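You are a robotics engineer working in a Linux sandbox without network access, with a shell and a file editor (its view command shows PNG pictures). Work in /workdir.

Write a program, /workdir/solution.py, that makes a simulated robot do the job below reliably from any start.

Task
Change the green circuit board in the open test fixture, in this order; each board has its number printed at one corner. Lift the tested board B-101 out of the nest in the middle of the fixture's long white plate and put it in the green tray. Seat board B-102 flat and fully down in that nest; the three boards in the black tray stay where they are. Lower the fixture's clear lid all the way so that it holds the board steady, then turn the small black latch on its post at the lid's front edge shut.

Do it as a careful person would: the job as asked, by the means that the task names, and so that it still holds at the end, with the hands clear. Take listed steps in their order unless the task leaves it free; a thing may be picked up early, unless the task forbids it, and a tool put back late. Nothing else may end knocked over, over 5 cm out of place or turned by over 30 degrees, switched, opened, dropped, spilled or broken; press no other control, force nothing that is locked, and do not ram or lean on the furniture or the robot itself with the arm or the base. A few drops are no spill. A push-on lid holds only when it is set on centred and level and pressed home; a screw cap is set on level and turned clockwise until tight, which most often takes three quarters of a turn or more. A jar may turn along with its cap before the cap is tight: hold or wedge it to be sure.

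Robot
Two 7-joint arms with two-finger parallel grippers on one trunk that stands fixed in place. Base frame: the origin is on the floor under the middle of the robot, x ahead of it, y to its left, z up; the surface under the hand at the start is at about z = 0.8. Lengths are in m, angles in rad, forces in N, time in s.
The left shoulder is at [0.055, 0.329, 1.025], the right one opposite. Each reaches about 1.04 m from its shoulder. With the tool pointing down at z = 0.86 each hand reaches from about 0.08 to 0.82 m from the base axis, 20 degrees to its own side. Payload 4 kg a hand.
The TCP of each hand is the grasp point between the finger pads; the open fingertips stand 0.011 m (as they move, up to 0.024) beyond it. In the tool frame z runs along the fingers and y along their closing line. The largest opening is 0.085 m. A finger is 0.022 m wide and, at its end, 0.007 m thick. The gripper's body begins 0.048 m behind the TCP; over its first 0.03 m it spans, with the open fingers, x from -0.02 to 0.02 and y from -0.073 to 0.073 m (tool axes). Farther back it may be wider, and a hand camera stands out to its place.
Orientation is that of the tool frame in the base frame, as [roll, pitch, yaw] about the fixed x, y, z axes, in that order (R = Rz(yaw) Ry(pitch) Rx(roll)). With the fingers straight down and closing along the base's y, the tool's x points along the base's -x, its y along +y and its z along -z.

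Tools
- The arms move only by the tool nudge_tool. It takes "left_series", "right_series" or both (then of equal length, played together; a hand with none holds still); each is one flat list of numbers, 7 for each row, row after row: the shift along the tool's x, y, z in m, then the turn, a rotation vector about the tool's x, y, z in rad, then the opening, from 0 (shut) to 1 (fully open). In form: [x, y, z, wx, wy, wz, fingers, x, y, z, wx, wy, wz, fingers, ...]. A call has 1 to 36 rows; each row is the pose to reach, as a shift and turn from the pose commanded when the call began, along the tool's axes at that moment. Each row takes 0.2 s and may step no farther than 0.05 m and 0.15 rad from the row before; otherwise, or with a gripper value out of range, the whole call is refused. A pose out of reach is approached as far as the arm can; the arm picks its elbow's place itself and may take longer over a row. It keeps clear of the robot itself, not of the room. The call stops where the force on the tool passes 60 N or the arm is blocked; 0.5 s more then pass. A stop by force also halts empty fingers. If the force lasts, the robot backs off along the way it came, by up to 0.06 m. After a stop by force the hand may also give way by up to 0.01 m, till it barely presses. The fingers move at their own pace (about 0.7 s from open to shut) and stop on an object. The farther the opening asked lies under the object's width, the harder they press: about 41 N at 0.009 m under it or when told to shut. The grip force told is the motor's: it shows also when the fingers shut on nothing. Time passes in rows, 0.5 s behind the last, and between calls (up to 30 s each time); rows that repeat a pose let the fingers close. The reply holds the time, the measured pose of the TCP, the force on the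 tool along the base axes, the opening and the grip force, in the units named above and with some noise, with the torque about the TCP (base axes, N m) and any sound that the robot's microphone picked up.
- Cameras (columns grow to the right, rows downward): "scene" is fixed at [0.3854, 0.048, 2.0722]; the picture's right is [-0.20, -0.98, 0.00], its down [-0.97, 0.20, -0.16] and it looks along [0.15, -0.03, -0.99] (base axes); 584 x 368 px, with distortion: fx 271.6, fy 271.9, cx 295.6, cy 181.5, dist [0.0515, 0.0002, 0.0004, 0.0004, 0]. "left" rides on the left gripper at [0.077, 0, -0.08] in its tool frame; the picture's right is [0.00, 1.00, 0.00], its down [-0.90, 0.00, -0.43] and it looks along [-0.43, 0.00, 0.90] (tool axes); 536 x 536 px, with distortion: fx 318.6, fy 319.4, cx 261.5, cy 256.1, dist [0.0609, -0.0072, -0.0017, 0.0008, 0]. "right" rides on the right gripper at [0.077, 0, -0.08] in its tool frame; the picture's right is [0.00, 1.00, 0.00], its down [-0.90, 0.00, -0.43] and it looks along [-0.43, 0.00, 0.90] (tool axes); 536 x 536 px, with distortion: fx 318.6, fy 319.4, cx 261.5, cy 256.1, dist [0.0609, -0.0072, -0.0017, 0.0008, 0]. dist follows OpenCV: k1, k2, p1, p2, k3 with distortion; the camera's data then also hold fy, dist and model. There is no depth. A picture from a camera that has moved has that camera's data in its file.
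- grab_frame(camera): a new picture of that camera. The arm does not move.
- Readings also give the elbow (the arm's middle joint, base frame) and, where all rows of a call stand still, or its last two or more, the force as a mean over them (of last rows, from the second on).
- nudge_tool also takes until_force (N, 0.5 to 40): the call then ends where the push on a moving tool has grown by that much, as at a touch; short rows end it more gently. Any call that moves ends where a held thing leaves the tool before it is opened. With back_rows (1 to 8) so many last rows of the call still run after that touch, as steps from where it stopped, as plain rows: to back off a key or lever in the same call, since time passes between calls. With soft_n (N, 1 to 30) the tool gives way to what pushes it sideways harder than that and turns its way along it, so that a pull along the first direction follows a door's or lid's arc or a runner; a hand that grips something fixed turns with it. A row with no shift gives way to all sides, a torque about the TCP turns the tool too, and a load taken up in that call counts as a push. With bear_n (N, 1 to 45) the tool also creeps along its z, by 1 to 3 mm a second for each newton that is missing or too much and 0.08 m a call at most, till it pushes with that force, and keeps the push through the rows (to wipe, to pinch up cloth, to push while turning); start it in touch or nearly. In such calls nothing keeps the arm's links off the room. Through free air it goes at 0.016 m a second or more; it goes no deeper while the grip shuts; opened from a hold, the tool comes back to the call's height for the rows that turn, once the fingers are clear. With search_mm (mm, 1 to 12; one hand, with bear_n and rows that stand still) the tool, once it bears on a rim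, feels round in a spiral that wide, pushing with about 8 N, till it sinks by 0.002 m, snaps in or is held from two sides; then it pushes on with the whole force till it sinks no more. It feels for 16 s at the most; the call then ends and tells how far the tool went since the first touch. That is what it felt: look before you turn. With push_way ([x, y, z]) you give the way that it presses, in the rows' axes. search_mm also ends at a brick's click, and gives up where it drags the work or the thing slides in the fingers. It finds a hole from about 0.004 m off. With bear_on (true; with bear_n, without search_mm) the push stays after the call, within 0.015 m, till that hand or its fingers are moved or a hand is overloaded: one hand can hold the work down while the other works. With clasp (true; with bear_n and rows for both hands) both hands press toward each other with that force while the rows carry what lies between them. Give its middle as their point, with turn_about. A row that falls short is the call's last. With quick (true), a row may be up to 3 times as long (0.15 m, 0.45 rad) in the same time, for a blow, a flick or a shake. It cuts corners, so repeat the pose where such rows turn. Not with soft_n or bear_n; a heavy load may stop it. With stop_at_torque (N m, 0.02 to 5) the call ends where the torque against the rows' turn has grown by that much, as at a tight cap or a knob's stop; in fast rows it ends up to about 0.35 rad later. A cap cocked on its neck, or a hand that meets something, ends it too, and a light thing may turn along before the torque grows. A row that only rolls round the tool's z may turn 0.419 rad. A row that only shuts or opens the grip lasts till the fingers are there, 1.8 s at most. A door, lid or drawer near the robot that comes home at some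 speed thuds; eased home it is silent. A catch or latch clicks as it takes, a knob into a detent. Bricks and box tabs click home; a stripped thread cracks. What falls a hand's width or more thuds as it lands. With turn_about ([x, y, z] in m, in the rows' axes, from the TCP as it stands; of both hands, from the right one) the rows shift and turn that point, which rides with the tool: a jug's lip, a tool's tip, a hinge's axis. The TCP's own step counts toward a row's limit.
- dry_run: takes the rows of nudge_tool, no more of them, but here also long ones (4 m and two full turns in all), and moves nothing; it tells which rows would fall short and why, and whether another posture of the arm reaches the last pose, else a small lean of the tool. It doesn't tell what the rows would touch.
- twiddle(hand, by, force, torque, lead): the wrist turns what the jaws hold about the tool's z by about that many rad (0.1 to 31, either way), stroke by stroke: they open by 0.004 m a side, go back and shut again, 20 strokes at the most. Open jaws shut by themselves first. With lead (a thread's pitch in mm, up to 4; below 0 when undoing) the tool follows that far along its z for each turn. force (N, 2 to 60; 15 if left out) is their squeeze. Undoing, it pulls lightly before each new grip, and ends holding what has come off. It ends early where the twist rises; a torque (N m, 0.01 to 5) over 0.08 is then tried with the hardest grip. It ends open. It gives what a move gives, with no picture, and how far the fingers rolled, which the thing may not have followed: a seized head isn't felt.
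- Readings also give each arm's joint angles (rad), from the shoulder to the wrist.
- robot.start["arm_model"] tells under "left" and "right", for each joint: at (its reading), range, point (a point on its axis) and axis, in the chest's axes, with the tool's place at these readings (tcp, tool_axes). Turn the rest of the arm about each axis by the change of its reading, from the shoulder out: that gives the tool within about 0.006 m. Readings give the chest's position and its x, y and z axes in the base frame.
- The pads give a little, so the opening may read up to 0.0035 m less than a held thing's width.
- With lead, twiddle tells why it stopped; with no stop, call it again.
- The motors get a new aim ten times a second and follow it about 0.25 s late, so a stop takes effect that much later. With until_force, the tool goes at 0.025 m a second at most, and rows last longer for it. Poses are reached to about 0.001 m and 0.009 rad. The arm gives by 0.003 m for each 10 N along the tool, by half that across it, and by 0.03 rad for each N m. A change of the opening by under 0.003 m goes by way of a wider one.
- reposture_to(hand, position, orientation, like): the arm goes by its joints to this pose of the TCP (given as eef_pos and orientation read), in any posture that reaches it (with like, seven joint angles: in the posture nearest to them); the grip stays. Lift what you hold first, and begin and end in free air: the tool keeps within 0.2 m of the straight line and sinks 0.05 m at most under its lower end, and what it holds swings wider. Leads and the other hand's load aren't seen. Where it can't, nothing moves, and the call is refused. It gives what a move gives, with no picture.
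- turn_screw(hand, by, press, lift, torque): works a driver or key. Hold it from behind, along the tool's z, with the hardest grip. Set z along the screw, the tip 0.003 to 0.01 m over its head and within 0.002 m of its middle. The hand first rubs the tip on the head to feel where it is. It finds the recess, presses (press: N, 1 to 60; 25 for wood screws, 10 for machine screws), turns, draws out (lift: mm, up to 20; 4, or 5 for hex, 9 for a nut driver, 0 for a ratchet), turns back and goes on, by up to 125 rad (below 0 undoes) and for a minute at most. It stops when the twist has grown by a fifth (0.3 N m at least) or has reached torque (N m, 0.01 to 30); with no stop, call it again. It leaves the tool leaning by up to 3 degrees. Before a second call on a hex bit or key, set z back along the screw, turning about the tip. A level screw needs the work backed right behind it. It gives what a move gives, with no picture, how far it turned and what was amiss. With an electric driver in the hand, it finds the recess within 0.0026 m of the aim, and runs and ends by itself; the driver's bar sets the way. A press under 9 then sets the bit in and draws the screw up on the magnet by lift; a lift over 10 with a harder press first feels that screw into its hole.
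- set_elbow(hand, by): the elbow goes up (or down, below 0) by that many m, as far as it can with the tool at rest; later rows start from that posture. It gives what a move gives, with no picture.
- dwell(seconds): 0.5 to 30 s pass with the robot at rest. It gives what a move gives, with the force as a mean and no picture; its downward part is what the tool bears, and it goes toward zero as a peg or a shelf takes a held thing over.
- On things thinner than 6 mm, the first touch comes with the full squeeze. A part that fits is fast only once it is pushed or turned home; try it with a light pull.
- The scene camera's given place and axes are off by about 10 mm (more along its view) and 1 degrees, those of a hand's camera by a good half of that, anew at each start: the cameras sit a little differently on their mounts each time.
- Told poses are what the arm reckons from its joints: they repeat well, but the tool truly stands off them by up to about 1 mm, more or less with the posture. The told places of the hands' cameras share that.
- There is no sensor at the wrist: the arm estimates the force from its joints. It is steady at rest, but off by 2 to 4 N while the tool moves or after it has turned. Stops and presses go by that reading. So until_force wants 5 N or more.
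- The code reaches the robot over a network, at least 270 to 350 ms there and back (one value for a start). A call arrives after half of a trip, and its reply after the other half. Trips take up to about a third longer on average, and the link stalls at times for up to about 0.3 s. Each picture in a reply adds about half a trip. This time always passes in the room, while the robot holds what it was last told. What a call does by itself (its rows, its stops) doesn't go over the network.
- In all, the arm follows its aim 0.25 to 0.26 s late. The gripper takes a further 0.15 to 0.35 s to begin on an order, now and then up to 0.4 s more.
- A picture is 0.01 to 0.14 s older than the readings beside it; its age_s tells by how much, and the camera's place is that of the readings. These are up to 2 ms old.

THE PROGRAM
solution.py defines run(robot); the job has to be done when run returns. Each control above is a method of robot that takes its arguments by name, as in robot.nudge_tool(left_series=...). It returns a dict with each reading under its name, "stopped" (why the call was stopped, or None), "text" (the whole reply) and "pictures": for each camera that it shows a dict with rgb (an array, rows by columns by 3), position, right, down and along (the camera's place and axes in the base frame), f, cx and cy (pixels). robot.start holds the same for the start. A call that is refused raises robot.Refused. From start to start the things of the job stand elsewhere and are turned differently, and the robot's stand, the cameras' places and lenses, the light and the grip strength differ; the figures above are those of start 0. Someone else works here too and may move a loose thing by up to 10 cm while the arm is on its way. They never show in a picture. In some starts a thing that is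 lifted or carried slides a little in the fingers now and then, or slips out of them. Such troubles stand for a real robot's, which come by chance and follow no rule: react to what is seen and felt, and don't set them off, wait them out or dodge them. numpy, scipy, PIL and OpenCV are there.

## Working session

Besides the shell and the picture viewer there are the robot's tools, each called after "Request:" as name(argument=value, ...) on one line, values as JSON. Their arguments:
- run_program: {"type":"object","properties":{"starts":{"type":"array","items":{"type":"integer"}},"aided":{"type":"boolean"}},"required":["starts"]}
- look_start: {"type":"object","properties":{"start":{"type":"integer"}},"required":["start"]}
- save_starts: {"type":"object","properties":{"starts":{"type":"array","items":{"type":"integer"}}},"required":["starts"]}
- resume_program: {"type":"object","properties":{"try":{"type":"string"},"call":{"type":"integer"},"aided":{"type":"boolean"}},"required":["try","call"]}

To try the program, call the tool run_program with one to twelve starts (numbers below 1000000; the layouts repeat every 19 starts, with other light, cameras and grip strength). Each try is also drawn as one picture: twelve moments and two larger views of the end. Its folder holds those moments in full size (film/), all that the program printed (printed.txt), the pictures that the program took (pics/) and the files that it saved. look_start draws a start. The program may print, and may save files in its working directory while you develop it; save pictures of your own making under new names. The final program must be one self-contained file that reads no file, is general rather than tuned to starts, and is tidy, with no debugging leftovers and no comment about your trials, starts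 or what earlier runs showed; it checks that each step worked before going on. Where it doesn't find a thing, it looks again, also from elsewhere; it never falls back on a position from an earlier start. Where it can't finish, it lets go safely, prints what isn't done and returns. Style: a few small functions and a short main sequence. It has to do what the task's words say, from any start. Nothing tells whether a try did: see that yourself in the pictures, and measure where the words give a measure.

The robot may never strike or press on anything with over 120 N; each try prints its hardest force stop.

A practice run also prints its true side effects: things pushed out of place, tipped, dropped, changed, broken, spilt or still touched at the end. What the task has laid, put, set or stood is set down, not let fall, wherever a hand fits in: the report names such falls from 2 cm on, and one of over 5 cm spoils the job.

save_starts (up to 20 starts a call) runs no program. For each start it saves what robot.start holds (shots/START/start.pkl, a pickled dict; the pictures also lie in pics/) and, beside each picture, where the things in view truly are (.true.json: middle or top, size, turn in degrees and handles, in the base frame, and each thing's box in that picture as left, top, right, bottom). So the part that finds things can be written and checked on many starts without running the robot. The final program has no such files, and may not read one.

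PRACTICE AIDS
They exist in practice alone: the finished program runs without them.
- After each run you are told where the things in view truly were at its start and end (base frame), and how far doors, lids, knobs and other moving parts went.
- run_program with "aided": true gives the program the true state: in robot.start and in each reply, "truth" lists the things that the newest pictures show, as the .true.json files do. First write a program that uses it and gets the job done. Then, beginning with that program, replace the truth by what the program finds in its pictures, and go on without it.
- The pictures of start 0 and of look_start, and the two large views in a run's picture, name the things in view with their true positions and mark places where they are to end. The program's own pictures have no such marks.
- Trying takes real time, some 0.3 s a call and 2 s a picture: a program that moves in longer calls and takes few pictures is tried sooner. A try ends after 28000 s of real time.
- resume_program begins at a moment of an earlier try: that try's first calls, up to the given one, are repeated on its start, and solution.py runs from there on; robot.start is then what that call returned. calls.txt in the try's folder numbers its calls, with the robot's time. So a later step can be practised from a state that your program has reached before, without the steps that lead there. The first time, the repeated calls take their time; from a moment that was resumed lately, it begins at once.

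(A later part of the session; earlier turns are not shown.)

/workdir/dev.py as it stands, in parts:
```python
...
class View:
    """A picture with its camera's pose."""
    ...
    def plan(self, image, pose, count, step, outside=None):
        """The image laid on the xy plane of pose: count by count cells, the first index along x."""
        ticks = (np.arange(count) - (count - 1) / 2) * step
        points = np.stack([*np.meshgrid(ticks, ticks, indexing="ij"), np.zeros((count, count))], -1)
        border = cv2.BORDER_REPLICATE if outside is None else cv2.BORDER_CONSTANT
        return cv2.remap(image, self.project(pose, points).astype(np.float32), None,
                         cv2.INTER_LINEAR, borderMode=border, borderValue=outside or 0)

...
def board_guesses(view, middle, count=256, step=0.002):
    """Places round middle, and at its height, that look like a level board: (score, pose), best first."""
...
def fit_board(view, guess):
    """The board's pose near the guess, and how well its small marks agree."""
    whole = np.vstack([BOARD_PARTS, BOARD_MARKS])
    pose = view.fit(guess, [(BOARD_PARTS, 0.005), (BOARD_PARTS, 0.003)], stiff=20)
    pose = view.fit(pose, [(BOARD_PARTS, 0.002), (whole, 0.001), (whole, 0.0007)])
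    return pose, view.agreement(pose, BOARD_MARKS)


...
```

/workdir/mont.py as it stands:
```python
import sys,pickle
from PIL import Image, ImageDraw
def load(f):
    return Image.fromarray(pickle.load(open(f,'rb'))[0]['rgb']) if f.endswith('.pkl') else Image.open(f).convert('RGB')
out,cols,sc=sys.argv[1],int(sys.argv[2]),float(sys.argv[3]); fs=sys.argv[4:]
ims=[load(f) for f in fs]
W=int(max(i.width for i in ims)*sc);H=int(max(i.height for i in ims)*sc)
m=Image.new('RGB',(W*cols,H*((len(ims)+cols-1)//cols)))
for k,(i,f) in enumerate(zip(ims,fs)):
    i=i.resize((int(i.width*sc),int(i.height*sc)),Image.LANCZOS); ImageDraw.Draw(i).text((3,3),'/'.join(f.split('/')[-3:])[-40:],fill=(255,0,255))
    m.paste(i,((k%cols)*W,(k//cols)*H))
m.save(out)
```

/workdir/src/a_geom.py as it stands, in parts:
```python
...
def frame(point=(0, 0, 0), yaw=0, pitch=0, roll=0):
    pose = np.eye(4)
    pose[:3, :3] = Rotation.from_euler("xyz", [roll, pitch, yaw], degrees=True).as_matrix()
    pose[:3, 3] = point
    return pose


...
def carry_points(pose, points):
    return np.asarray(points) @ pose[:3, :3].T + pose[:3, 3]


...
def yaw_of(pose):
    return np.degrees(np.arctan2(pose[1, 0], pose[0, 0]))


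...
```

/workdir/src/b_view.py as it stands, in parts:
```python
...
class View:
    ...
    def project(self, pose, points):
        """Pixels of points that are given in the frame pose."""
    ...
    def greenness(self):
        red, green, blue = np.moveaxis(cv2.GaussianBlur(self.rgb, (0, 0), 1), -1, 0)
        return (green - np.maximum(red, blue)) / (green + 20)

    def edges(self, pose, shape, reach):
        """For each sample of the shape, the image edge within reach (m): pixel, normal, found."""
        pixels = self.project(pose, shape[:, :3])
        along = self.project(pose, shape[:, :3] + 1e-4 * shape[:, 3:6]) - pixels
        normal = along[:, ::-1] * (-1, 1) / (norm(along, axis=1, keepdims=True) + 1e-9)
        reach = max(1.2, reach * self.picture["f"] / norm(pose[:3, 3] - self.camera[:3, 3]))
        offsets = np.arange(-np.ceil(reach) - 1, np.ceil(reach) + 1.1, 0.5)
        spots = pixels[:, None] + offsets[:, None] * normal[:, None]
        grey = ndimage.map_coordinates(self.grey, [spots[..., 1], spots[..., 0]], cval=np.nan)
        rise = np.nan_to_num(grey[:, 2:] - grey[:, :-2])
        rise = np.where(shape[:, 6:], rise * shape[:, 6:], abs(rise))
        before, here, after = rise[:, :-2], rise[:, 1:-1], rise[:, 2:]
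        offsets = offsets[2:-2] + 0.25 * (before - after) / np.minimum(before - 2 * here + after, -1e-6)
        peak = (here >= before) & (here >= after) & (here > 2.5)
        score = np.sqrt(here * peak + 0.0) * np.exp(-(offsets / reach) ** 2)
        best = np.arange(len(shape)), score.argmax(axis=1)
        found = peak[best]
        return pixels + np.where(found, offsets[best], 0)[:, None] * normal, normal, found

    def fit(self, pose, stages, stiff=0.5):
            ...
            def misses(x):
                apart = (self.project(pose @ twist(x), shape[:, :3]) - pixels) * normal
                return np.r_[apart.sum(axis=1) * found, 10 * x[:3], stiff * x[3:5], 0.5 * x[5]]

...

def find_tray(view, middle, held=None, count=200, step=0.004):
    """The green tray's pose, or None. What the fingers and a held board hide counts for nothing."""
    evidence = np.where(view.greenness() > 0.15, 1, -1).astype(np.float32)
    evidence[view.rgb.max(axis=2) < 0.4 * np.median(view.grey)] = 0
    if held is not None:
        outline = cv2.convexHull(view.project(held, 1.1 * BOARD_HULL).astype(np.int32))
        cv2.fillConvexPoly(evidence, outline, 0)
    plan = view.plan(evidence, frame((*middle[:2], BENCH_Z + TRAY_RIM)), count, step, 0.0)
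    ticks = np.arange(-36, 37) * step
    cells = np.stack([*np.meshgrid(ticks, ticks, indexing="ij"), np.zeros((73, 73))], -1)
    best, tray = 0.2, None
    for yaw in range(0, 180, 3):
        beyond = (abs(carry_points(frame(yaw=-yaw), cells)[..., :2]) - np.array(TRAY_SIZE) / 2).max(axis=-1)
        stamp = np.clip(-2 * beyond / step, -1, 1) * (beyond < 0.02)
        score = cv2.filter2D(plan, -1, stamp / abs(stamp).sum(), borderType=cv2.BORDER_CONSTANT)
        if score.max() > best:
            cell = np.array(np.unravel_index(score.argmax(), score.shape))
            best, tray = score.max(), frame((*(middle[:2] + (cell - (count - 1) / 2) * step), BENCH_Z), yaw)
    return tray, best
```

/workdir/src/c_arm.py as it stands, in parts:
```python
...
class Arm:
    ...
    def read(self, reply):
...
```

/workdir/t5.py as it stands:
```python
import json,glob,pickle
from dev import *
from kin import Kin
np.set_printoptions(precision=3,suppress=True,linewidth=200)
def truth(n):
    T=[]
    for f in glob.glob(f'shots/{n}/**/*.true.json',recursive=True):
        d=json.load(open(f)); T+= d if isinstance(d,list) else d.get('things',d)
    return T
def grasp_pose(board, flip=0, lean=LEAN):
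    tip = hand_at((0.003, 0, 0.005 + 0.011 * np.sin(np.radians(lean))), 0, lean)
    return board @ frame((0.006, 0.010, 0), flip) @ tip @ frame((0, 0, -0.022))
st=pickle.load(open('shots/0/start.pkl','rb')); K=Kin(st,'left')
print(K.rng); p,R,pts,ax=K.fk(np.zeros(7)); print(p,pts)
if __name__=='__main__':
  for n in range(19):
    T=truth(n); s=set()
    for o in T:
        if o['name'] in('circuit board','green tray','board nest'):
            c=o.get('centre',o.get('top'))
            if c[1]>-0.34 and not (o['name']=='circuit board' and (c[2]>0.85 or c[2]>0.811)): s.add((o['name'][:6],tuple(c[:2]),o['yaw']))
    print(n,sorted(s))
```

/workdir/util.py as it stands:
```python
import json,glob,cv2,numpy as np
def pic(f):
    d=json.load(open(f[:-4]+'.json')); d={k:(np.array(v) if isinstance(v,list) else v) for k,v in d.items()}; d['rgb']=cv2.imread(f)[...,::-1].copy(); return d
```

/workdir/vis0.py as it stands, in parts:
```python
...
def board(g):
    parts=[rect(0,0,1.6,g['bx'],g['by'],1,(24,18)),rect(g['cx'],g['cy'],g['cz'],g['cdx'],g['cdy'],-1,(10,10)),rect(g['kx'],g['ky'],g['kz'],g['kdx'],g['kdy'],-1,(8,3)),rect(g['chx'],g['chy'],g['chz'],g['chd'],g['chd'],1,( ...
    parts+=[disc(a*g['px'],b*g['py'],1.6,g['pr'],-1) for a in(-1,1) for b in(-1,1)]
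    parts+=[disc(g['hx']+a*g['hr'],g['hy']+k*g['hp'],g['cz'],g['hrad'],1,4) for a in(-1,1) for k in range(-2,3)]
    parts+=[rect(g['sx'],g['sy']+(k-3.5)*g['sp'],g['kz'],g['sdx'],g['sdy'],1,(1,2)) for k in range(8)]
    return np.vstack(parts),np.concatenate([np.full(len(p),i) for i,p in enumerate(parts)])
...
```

```bash
cd /workdir; cat > t6.py <<'E'
from t5 import *
rng=np.random.default_rng(0)
S=np.array([0.06,0.335,1.025])
def wd(P): return norm(carry_points(P,(0,0,-0.31))-S)
tot=np.zeros(5)
for n in range(19):
    T=truth(n); b=[o for o in T if o['name']=='circuit board' and abs(o['centre'][2]-0.809)<1e-3][0]
    t=[o for o in T if o['name']=='green tray'][0]
    B=frame((*b['centre'][:2],0.8),b['yaw']-90)
    res=[]
    for k in range(300):
        a=rng.uniform(0,6.3); r=rng.uniform(0.04,0.1)
        Bm=frame((B[0,3]+r*np.cos(a),B[1,3]+r*np.sin(a),0.8),yaw_of(B)+rng.uniform(-20,20))
        if Bm[0,3]<0.18: continue
        ok=[wd(grasp_pose(Bm,f,l))>0.255 for f,l in((0,25),(0,35),(0,10),(180,25),(180,40))]
        res.append([ok[0],any(ok[:2]),any(ok)])
    Tr=frame(t['top'],t['yaw']+90)
    print(n,round(yaw_of(B)),[round(wd(grasp_pose(B,f,l)),3) for f,l in((0,25),(0,35),(0,10),(180,25),(180,40))],np.mean(res,0),'tray',[(round(yaw_of(Tr@frame(yaw=k))),round(wd(grasp_pose(Tr@frame(yaw=k))),2)) for k in (0,90,180,270)])
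E
python t6.py | tail -19 | sed 's/np.float64//g'
```

```text
0 40 [(0.349), (0.358), (0.348), (0.395), (0.43)] [0.96  0.963 1.   ] tray [(166, (0.6)), (-104, (0.42)), (-14, (0.44)), (76, (0.61))]
1 -107 [(0.344), (0.341), (0.362), (0.445), (0.489)] [0.95 0.95 1.  ] tray [(163, (0.69)), (-107, (0.5)), (-17, (0.5)), (73, (0.68))]
2 -98 [(0.369), (0.36), (0.395), (0.489), (0.536)] [0.99 0.99 1.  ] tray [(-173, (0.77)), (-83, (0.59)), (7, (0.69)), (97, (0.84))]
3 120 [(0.393), (0.436), (0.323), (0.16), (0.106)] [1. 1. 1.] tray [(35, (0.44)), (125, (0.56)), (-145, (0.46)), (-55, (0.3))]
4 5 [(0.271), (0.264), (0.296), (0.399), (0.449)] [0.676 0.676 1.   ] tray [(29, (0.53)), (119, (0.65)), (-151, (0.53)), (-61, (0.39))]
5 -117 [(0.345), (0.366), (0.321), (0.322), (0.345)] [0.98  0.993 1.   ] tray [(94, (0.74)), (-176, (0.66)), (-86, (0.49)), (4, (0.59))]
6 -26 [(0.185), (0.128), (0.27), (0.447), (0.514)] [0.073 0.073 1.   ] tray [(-73, (0.43)), (17, (0.56)), (107, (0.69)), (-163, (0.59))]
7 -5 [(0.238), (0.218), (0.283), (0.416), (0.473)] [0.487 0.487 1.   ] tray [(5, (0.6)), (95, (0.76)), (-175, (0.69)), (-85, (0.51))]
8 -133 [(0.273), (0.295), (0.25), (0.269), (0.302)] [0.872 0.959 1.   ] tray [(169, (0.45)), (-101, (0.27)), (-11, (0.28)), (79, (0.45))]
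9 132 [(0.41), (0.455), (0.337), (0.154), (0.069)] [1. 1. 1.] tray [(-28, (0.6)), (62, (0.79)), (152, (0.8)), (-118, (0.63))]
10 17 [(0.322), (0.312), (0.353), (0.457), (0.507)] [0.897 0.897 1.   ] tray [(118, (0.82)), (-152, (0.69)), (-62, (0.55)), (28, (0.7))]
11 14 [(0.283), (0.281), (0.303), (0.394), (0.442)] [0.699 0.721 1.   ] tray [(30, (0.55)), (120, (0.65)), (-150, (0.54)), (-60, (0.39))]
12 -112 [(0.361), (0.376), (0.348), (0.372), (0.401)] [0.983 0.987 1.   ] tray [(-1, (0.35)), (89, (0.51)), (179, (0.47)), (-91, (0.29))]
13 162 [(0.428), (0.471), (0.357), (0.19), (0.13)] [1. 1. 1.] tray [(-2, (0.62)), (88, (0.79)), (178, (0.74)), (-92, (0.55))]
14 175 [(0.375), (0.414), (0.315), (0.2), (0.182)] [1. 1. 1.] tray [(-130, (0.52)), (-40, (0.46)), (50, (0.64)), (140, (0.69))]
15 -174 [(0.452), (0.492), (0.389), (0.254), (0.217)] [1. 1. 1.] tray [(148, (0.7)), (-122, (0.53)), (-32, (0.49)), (58, (0.67))]
16 75 [(0.453), (0.482), (0.412), (0.355), (0.353)] [1. 1. 1.] tray [(-38, (0.37)), (52, (0.54)), (142, (0.61)), (-128, (0.46))]
17 -178 [(0.47), (0.511), (0.403), (0.254), (0.207)] [1. 1. 1.] tray [(-1, (0.61)), (89, (0.77)), (179, (0.71)), (-91, (0.53))]
18 -150 [(0.397), (0.418), (0.374), (0.367), (0.385)] [1. 1. 1.] tray [(150, (0.74)), (-120, (0.56)), (-30, (0.52)), (60, (0.7))]
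```

```bash
cd /workdir; cat > t7.py <<'E'
from dev import *
from util import *
import glob,pickle
np.set_printoptions(precision=3,suppress=True,linewidth=200)
GLYPHS = {1: [(-2.3,0),(2.3,0),(0,0),(0,6.3),(-2,5.3)],
 2: [(2.4,0),(-2.2,0),(-2,1),(1.5,3.8),(1.9,5),(1.2,6.1),(0,6.4),(-1.4,6),(-2.1,4.8)],
 3: [(-2.1,1.3),(-1,0),(1,0),(2,1.6),(1.2,3),(-0.3,3.3),(1.2,3.6),(1.8,5),(0.9,6.3),(-1,6.3),(-2,5.1)],
 4: [(1.3,0),(1.3,6.4),(-2.4,1.7),(2.5,1.7)],
 5: [(-2.1,1.2),(-1,0),(1,0),(2,1.9),(1,3.9),(-1.6,3.6),(-1.4,6.4),(1.9,6.4)]}
def likeness(view,board):
    patch=view.plan(view.rgb.mean(axis=2), board@frame((0.0292,-0.0149,0.0016)),44,0.00025)
    out={}
    for d,st in GLYPHS.items():
        g=np.full((36,24),255,np.uint8)
        cv2.polylines(g,[np.int32([(16*(11.5+4*a),16*(30.3-4*b)) for a,b in st])],False,0,5,cv2.LINE_AA,4)
        g=cv2.GaussianBlur(g.astype(np.float32),(0,0),1.5)
        out[d]=cv2.matchTemplate(patch[:,6:-6],g,cv2.TM_CCOEFF_NORMED).max()
    return out,patch,g
tiles=[]
fs=glob.glob('runs/00[2346]_start0/pics/*_left.png')+glob.glob('runs/00[2346]_start0/pics/*_right.png')+glob.glob('shots/*/pics/*right.png')
for f in sorted(fs):
    v=View(pic(f))
    for z in (0.802,0.9):
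        c=v.camera[:3,3]; d=v.camera[:3,2]
        if d[2]>-0.6 or c[2]-z>0.3: continue
        mid=c+d*(z-c[2])/d[2]
        for s,g in board_guesses(v,mid)[:3]:
            if s<0.3: continue
            p,a=fit_board(v,g)
            if a>0.6:
                o,patch,gl=likeness(v,p); print(f[-28:],p[:3,3],round(float(norm(c-p[:3,3])),2),round(a,2),np.array(list(o.values())))
                tiles.append(cv2.resize(cv2.normalize(patch,None,0,255,cv2.NORM_MINMAX),None,fx=3,fy=3))
while len(tiles)%10: tiles.append(tiles[0]*0)
cv2.imwrite('/tmp/m.png',np.vstack([np.hstack(tiles[i:i+10]) for i in range(0,len(tiles),10)]))
E
python t7.py
```

```text
002_start0/pics/009_left.png [0.741 0.132 0.906] 0.33 1.0 [0.809 0.501 0.526 0.395 0.481]
002_start0/pics/012_left.png [0.741 0.132 0.908] 0.27 1.0 [0.639 0.463 0.525 0.489 0.436]
002_start0/pics/014_left.png [0.741 0.132 0.907] 0.26 1.0 [0.65  0.437 0.544 0.415 0.377]
002_start0/pics/026_left.png [0.323 0.116 0.808] 0.22 0.94 [ 0.385  0.386  0.22  -0.091  0.323]
002_start0/pics/028_left.png [0.321 0.116 0.807] 0.16 0.97 [0.457 0.383 0.263 0.115 0.225]
003_start0/pics/007_left.png [0.74  0.122 0.907] 0.22 1.0 [0.114 0.313 0.24  0.007 0.102]
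003_start0/pics/010_left.png [0.74  0.122 0.907] 0.16 0.98 [0.7   0.444 0.52  0.236 0.4  ]
003_start0/pics/012_left.png [0.738 0.122 0.906] 0.17 0.99 [0.645 0.355 0.579 0.349 0.436]
003_start0/pics/014_left.png [0.737 0.124 0.907] 0.16 0.99 [0.397 0.32  0.481 0.333 0.293]
003_start0/pics/017_left.png [0.741 0.122 0.907] 0.17 0.98 [0.757 0.448 0.539 0.217 0.348]
003_start0/pics/028_left.png [0.32  0.106 0.807] 0.25 0.97 [0.414 0.812 0.571 0.211 0.34 ]
003_start0/pics/030_left.png [0.32  0.106 0.807] 0.16 0.98 [0.446 0.774 0.572 0.179 0.359]
003_start0/pics/033_left.png [0.324 0.106 0.807] 0.16 0.98 [0.45  0.74  0.535 0.17  0.336]
003_start0/pics/035_left.png [0.325 0.108 0.808] 0.16 0.97 [0.368 0.764 0.579 0.199 0.347]
003_start0/pics/037_left.png [0.322 0.105 0.806] 0.16 0.99 [0.557 0.658 0.512 0.137 0.328]
003_start0/pics/040_left.png [0.327 0.109 0.807] 0.16 0.93 [0.523 0.74  0.54  0.205 0.343]
003_start0/pics/042_left.png [0.327 0.112 0.807] 0.16 0.97 [0.357 0.748 0.556 0.197 0.347]
003_start0/pics/045_left.png [0.324 0.106 0.807] 0.2 0.98 [0.474 0.787 0.588 0.245 0.343]
003_start0/pics/047_left.png [0.319 0.107 0.807] 0.17 0.96 [0.442 0.789 0.595 0.224 0.359]
003_start0/pics/050_left.png [0.319 0.107 0.807] 0.17 0.98 [0.443 0.796 0.592 0.21  0.375]
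004_start0/pics/007_left.png [0.74  0.122 0.907] 0.14 0.93 [0.706 0.353 0.487 0.271 0.349]
004_start0/pics/009_left.png [0.74  0.122 0.907] 0.14 0.88 [0.721 0.377 0.507 0.294 0.368]
004_start0/pics/033_left.png [0.74  0.122 0.907] 0.18 0.98 [0.716 0.384 0.478 0.248 0.37 ]
004_start0/pics/043_left.png [0.74  0.124 0.907] 0.2 0.98 [0.793 0.408 0.536 0.286 0.367]
004_start0/pics/099_left.png [0.74  0.124 0.907] 0.27 0.96 [-0.124 -0.057 -0.099 -0.157  0.043]
004_start0/pics/101_left.png [0.74  0.124 0.906] 0.26 0.69 [ 0.061  0.136  0.079 -0.079  0.136]
004_start0/pics/104_left.png [0.74  0.124 0.907] 0.2 0.91 [-0.184 -0.065  0.028  0.003  0.085]
006_start0/pics/012_left.png [0.74  0.122 0.907] 0.2 0.98 [0.688 0.386 0.473 0.241 0.359]
006_start0/pics/015_left.png [0.737 0.125 0.907] 0.18 0.98 [0.517 0.379 0.434 0.2   0.365]
006_start0/pics/017_left.png [0.738 0.123 0.905] 0.16 0.99 [0.622 0.351 0.504 0.462 0.305]
006_start0/pics/020_left.png [0.742 0.122 0.907] 0.18 1.0 [-0.175  0.162  0.178  0.148  0.06 ]
006_start0/pics/022_left.png [0.74  0.122 0.907] 0.16 0.98 [0.515 0.338 0.43  0.203 0.361]
006_start0/pics/046_left.png [0.741 0.123 0.906] 0.26 0.98 [ 0.073  0.079 -0.123 -0.332  0.012]
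06_start0/pics/051_right.png [0.737 0.128 0.904] 0.26 0.63 [ 0.266  0.246  0.255 -0.004  0.294]
006_start0/pics/078_left.png [0.741 0.122 0.907] 0.26 0.99 [-0.016  0.041 -0.05  -0.27   0.049][ WARN:0@23.285] global loadsave.cpp:1063 imwrite_ Unsupported depth image for selected encoder is fallbacked to CV_8U.
```

View /tmp/m.png

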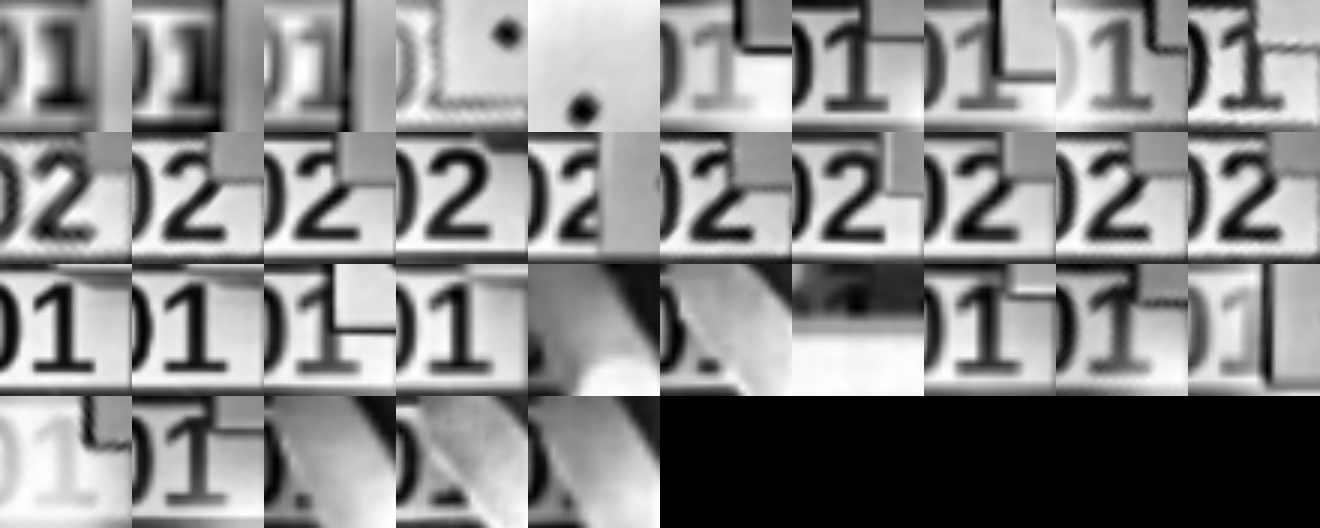

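```bash
cd /workdir; cat > src/a_geom.py <<'E'
"""Change the board in the test fixture, lower the lid and shut the latch.

Poses are 4 x 4 matrices in the base frame, lengths are in m and angles in degrees.
A board's frame has its origin under the board's middle and x pointing away from the
white connector. The nest's frame is that of a board seated in it.
"""
import cv2
import numpy as np
from numpy.linalg import inv, norm
from scipy import fft, ndimage, optimize
from scipy.spatial.transform import Rotation

BENCH_Z = 0.80
NEST_Z = BENCH_Z + 0.10
CAN_WIDTH = 0.0455              # the metal can on a board, by which it is held
TRAY_SIZE = np.array([0.170, 0.150])
TRAY_RIM, TRAY_FLOOR, TRAY_WALL = 0.022, 0.003, 0.006
LEAN = 25                       # at this lean of the fingers the hand camera looks straight down


class Trouble(Exception):
    """A step cannot be finished."""


class Slipped(Exception):
    """The board has left the fingers."""


# ------------------------------------------------------------------ poses

def frame(point=(0, 0, 0), yaw=0, pitch=0, roll=0):
    pose = np.eye(4)
    pose[:3, :3] = Rotation.from_euler("xyz", [roll, pitch, yaw], degrees=True).as_matrix()
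    pose[:3, 3] = point
    return pose


def twist(x):
    """The pose for a shift and a rotation vector."""
    pose = frame(x[:3])
    pose[:3, :3] = Rotation.from_rotvec(x[3:6]).as_matrix()
    return pose


def carry_points(pose, points):
    return np.asarray(points) @ pose[:3, :3].T + pose[:3, 3]


def raised(pose, height):
    return frame((0, 0, height)) @ pose


def apart(one, other):
    return norm(one[:3, 3] - other[:3, 3])


def yaw_of(pose):
    return np.degrees(np.arctan2(pose[1, 0], pose[0, 0]))


def tilt_of(pose):
    return np.degrees(np.arccos(np.clip(pose[2, 2], -1, 1)))


def hand_at(point, yaw=0, lean=LEAN):
    """The tool with its fingers down and leaning toward yaw, its camera on the upper side."""
    return frame(point, yaw, -lean, 180)


def between(poses, step, turn):
    """Steps through the tool poses. The yaw keeps off the side where the wrist's roll ends."""
    def numbers(pose):
        roll, pitch, yaw = Rotation.from_matrix((pose @ frame(roll=180))[:3, :3]).as_euler("xyz", degrees=True)
        return np.r_[pose[:3, 3], (yaw + 235) % 360 - 235, pitch, roll]

    steps = []
    for last, goal in zip(map(numbers, poses), map(numbers, poses[1:])):
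        count = int(max(norm(goal[:3] - last[:3]) / step, abs(goal[3:] - last[3:]).sum() / turn)) + 1
        steps += [frame(x[:3], *x[3:]) @ frame(roll=180) for x in np.linspace(last, goal, count + 1)[1:]]
    return steps


# ------------------------------------------------------------------ shapes
# A shape is a list of edge samples: point, direction (anticlockwise round the shape) and
# +1 where the inside is darker, -1 where it is lighter, 0 where it may be either.

def box(x, y, z, size_x, size_y, shade, pitch=4.0):
    """The edge of a level rectangle, given in mm."""
    rows = []
    for side, (half, length) in enumerate(2 * [(size_x / 2, size_y), (size_y / 2, size_x)]):
        out = np.array([np.cos(side * np.pi / 2), np.sin(side * np.pi / 2), 0])
        along = np.cross((0, 0, 1), out)
        count = max(1, round(length / pitch))
        for t in (np.arange(count) + 0.5) / count - 0.5:
            rows.append([*((x, y, z) + half * out + 0.9 * t * length * along) / 1000, *along, shade])
    return np.array(rows)


def disc(x, y, z, radius, shade, count):
    """The edge of a level circle, given in mm."""
    return np.array([[(x + radius * np.cos(a)) / 1000, (y + radius * np.sin(a)) / 1000, z / 1000,
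                      -np.sin(a), np.cos(a), 0, shade]
                     for a in np.arange(count) * 2 * np.pi / count])


CORNERS = [(-1, -1), (-1, 1), (1, 1), (1, -1)]
BOARD_PARTS = np.vstack([box(0, 0, 1.6, 72, 94, 0),            # outline
                         box(6, 10, 17, 39.5, 45.2, 0),        # can
                         box(-27, 5, 10, 10.2, 34.2, -1),      # connector
                         box(5, -29, 2.6, 14, 14, 1)])         # chip
BOARD_MARKS = np.vstack([disc(6 + 14 * i, 10 + 8.5 * j, 17, 1, 1, 4)               # holes in the can
                         for i in (-1, 1) for j in range(-2, 3)]
                        + [box(-27, 4 * j - 8.5, 10, 5, 2, 1, 2.5) for j in range(8)]  # slots
                        + [disc(32.1 * i, 43.1 * j, 1.6, 2.4, -1, 6) for i, j in CORNERS])  # pads
BOARD_HULL = np.array([(0.036 * i, 0.047 * j, 0) for i, j in CORNERS]
                      + [(0.006 + 0.02 * i, 0.01 + 0.023 * j, 0.017) for i, j in CORNERS])
NEST_BLOCKS = np.vstack([box(40.5 * i, 42.5 * j, 5, 6, 12, -1, 2.5) for i, j in CORNERS]
                        + [box(34.5 * i, 51.5 * j, 5, 18, 6, -1, 2.5) for i, j in CORNERS])

LAST_DIGIT = frame((0.0292, -0.0149, 0.0016))      # on the board's label
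STROKES = {1: [(-2.3, 0), (2.3, 0), (0, 0), (0, 6.3), (-2, 5.3)],
           2: [(2.4, 0), (-2.2, 0), (-2, 1), (1.5, 3.8), (1.9, 5), (1.2, 6.1), (-1.4, 6.1), (-2.1, 4.8)],
           3: [(-2.1, 1.3), (-1, 0), (1, 0), (2, 1.6), (0, 3.3), (1.8, 5), (0.9, 6.3), (-1, 6.3), (-2, 5.1)]}

# The fixture, in the nest's frame.
HINGE = frame((0.193, -0.057, 0.019))
HANDLE = frame((-0.3155, 0, 0.013))                # the middle of the lid's bar, from the hinge
LATCH = frame((-0.115, -0.142, 0.032))             # shut, its wing points along -x
FIXED = np.array([(-2.0, 2.0, -2.0, 2.0, -0.075),          # x from, to, y from, to, top: low things
                  (-0.12, 0.3, -0.36, 0.36, -0.018),       # the fixture's base
                  (-0.065, 0.065, -0.3, 0.3, 0.012),       # the white plate and its guides
                  (-0.04, 0.08, -0.34, -0.23, 0.11),       # clamps
                  (-0.04, 0.08, 0.21, 0.32, 0.11),
                  (-0.14, -0.10, -0.17, -0.12, 0.046),     # latch
                  (-0.275, -0.115, 0.083, 0.26, 0.086)])   # the stand before the fixture

# Spheres (x, y, z, radius) round the hand in the tool's frame, and round a board in its own.
HAND = np.array([(0, 0.05, -0.062, 0.025), (0, -0.05, -0.062, 0.025), (0, 0, -0.065, 0.025),
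                 (0, 0, -0.13, 0.05), (0, 0, -0.2, 0.05), (0.077, 0, -0.095, 0.03)])
FINGERS = np.array([(0, y, 0.018, 0.025) for y in (-0.04, 0, 0.04)])
LOAD = np.array([(x, y, 0, 0.02) for x in (-0.036, 0, 0.036) for y in (-0.047, 0, 0.047)])
E
python - <<'E'
s=open('/workdir/src/b_view.py').read()
s=s.replace("apart = (self.project","off = (self.project").replace("np.r_[apart.sum","np.r_[off.sum")
s=s.replace("reach * self.picture[\"f\"] / norm(pose[:3, 3] - self.camera[:3, 3]))","reach * self.picture[\"f\"] / apart(pose, self.camera))")
i=s.index("def find_tray")
s=s[:i]+'''def boards_in(view, heights):
    """Poses of the boards that the picture shows at about these heights."""
    eye, along = view.camera[:3, 3], view.camera[:3, 2]
    for z in heights:
        for _, guess in board_guesses(view, eye + along * (z - eye[2]) / along[2])[:3]:
            pose, agreement = fit_board(view, guess)
            print("   guess", round(_, 2), guess[:3, 3], round(yaw_of(guess)), "fit", pose[:3, 3], round(yaw_of(pose), 1), round(tilt_of(pose), 1), round(agreement, 2))  # DEBUG
            if agreement > 0.55:
                yield pose


def last_digit(view, board):
    """The last digit of the board's number, or None where it cannot be read."""
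    patch = view.plan(view.rgb.mean(axis=2), board @ LAST_DIGIT, 44, 0.00025)[:, 6:-6]
    scores = {None: 0.58}
    for digit, stroke in STROKES.items():
        glyph = np.full((36, 24), 255, np.uint8)
        cv2.polylines(glyph, [np.int32((11.5, 30.3) * np.array(16) + np.array(stroke) * (64, -64))],
                      False, 0, 5, cv2.LINE_AA, 4)
        glyph = cv2.GaussianBlur(glyph.astype(np.float32), (0, 0), 1.5)
        scores[digit] = cv2.matchTemplate(patch, glyph, cv2.TM_CCOEFF_NORMED).max()
    print("   digit", np.array(list(scores.values())[1:]))  # DEBUG
    return max(scores, key=scores.get)


def find_tray(view, middle, board=None, count=200, step=0.004):
    """The green tray's pose, or None. What the fingers and the board hide counts for nothing."""
    evidence = np.where(view.greenness() > 0.15, 1, -1).astype(np.float32)
    evidence[view.rgb.max(axis=2) < 0.4 * np.median(view.grey)] = 0
    if board is not None:
        outline = cv2.convexHull(view.project(board, 1.1 * BOARD_HULL).astype(np.int32))
        cv2.fillConvexPoly(evidence, outline, 0)
    plan = view.plan(evidence, frame((*middle[:2], BENCH_Z + TRAY_RIM)), count, step, 0.0)
    ticks = np.arange(-36, 37) * step
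    cells = np.stack([*np.meshgrid(ticks, ticks, indexing="ij"), np.zeros((73, 73))], -1)
    best, tray = 0.2, None
    for yaw in range(0, 180, 3):
        beyond = (abs(carry_points(frame(yaw=-yaw), cells)[..., :2]) - TRAY_SIZE / 2).max(axis=-1)
        stamp = np.clip(-2 * beyond / step, -1, 1) * (beyond < 0.02)
        score = cv2.filter2D(plan, -1, stamp / abs(stamp).sum(), borderType=cv2.BORDER_CONSTANT)
        if score.max() > best:
            cell = np.array(np.unravel_index(score.argmax(), score.shape)) - (count - 1) / 2
            best, tray = score.max(), frame((*(middle[:2] + cell * step), BENCH_Z + TRAY_FLOOR), yaw)
    print("   tray", round(best, 2), None if tray is None else (tray[:3, 3], round(yaw_of(tray))))  # DEBUG
    return tray


def handle_at(nest, angle):
    """The middle of the lid's bar when the lid is open by that angle."""
    return nest @ HINGE @ frame(pitch=angle) @ HANDLE


def lid_angle(view, nest):
    """How far the lid is open, by the outline of its handle's bar and legs; None if they don't show."""
    rods = ([(0, y, 0, 0, 1, 0) for y in np.linspace(-0.038, 0.038, 16)]
            + [(x, y, 0, 1, 0, 0) for x in np.linspace(0.012, 0.03, 6) for y in (-0.05, 0.05)])
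    points, along = np.hsplit(np.array(rods), 2)
    scores = {None: 0.5}
    for angle in np.arange(-2, 90, 0.25):
        handle = handle_at(nest, angle)
        side = np.cross(along, points - (inv(handle) @ view.camera)[:3, 3])
        side *= 0.0048 / norm(side, axis=1, keepdims=True)
        outline = np.vstack([np.c_[points + sign * side, along, np.zeros(len(rods))] for sign in (1, -1)])
        scores[angle] = np.mean([view.agreement(handle, outline, pixels) for pixels in (1, 2, 3)])
    print("   lid", [(k, round(scores[k], 2)) for k in sorted(scores, key=scores.get)[-3:]])  # DEBUG
    return max(scores, key=scores.get)


def latch_angle(view, nest):
    """How far the latch is open, by the way its black wing points; None if it doesn't show."""
    def shade(angle, aside):
        strip = [(-x, aside, 0.012) for x in np.linspace(0.006, 0.02, 8)]
        pixels = view.project(nest @ LATCH @ frame(yaw=angle), strip)
        return ndimage.map_coordinates(view.grey, pixels[:, ::-1].T, order=1).mean() + 5

    scores = {None: 1.3}
    for angle in range(-20, 111, 2):
        inside = np.mean([shade(angle, aside) for aside in (-0.002, 0, 0.002)])
        scores[angle] = min(shade(angle, -0.007), shade(angle, 0.007)) / inside
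    print("   latch", [(k, round(scores[k], 2)) for k in sorted(scores, key=scores.get)[-3:]])  # DEBUG
    return max(scores, key=scores.get)
'''
open('/workdir/src/b_view.py','w').write(s)
E
cat src/a_geom.py src/b_view.py > dev.py
cat > t8.py <<'E'
from dev import *
from util import *
import time
np.set_printoptions(precision=3,suppress=True,linewidth=200)
V=[View(pic(f'runs/006_start0/pics/{k:03d}_left.png')) for k in (12,15,17,20,22)]
g=frame((0.740,0.122,0.906)); P=[fit_board(v,g)[0] for v in V]
def misses(x):
    board=frame(x[6:9],x[9]); out=[x[:3]/0.005*0.15,x[3:6]/0.01*0.15]
    for v,p in zip(V,P):
        seen=v.told@twist(x[:6])@inv(v.camera)@p
        out.append((carry_points(seen,BOARD_HULL)-carry_points(board,BOARD_HULL)).ravel()*1000)
    return np.concatenate(out)
x=optimize.least_squares(misses,np.r_[np.zeros(6),P[0][:3,3],yaw_of(P[0])],x_scale='jac').x
nest=frame(x[6:9],x[9]); M=twist(x[:6])
for f in ['006_start0/pics/%03d_left.png'%k for k in (10,30,32,46,78)]+['004_start0/pics/%03d_left.png'%k for k in (47,49,99,101)]:
    v=View(pic('runs/'+f),M); t=time.time(); print(f,lid_angle(v,nest),latch_angle(v,nest),time.time()-t)
E
python t8.py | sed 's/np.float..//g'; python mont.py /tmp/m.png 3 0.8 runs/006_start0/pics/030_left.png runs/006_start0/pics/032_left.png runs/004_start0/pics/047_left.png
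```

```text
   lid [(None, 0.5), ((25.25), (0.51)), ((25.5), (0.61))]
   latch [(88, (1.62)), (92, (1.68)), (90, (1.71))]
006_start0/pics/010_left.png 25.5 90 3.440523624420166
   lid [((71.75), (0.78)), ((72.25), (0.79)), ((72.0), (0.97))]
   latch [(108, (1.0)), (110, (1.0)), (None, 1.3)]
006_start0/pics/030_left.png 72.0 None 3.461714029312134
   lid [((71.75), (0.69)), ((72.25), (0.8)), ((72.0), (0.8))]
   latch [(108, (1.0)), (110, (1.0)), (None, 1.3)]
006_start0/pics/032_left.png 72.0 None 3.4285459518432617
   lid [((-0.25), (0.81)), ((-0.75), (0.85)), ((-0.5), (0.85))]
   latch [(96, (1.78)), (92, (1.88)), (94, (1.9))]
006_start0/pics/046_left.png -0.75 94 3.45332932472229
   lid [((-1.0), (0.82)), ((-0.75), (0.84)), ((0.25), (0.85))]
   latch [(-4, (2.64)), (-2, (2.73)), (0, (2.81))]
006_start0/pics/078_left.png 0.25 0 3.4145469665527344
   lid [((72.5), (0.68)), ((72.0), (0.85)), ((72.25), (0.89))]
   latch [(108, (1.0)), (110, (1.0)), (None, 1.3)]
004_start0/pics/047_left.png 72.25 None 3.361786127090454
   lid [((71.5), (0.66)), ((72.25), (0.79)), ((72.0), (0.82))]
   latch [(108, (1.0)), (110, (1.0)), (None, 1.3)]
004_start0/pics/049_left.png 72.0 None 3.366767644882202
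   lid [((0.5), (0.81)), ((0.25), (0.82)), ((0.0), (0.88))]
   latch [(96, (1.77)), (92, (1.81)), (94, (1.85))]
004_start0/pics/099_left.png 0.0 94 3.4180915355682373
   lid [((-1.0), (0.77)), ((-0.25), (0.81)), ((0.0), (0.83))]
   latch [(96, (1.81)), (94, (2.0)), (92, (2.05))]
004_start0/pics/101_left.png 0.0 92 3.388733148574829
```

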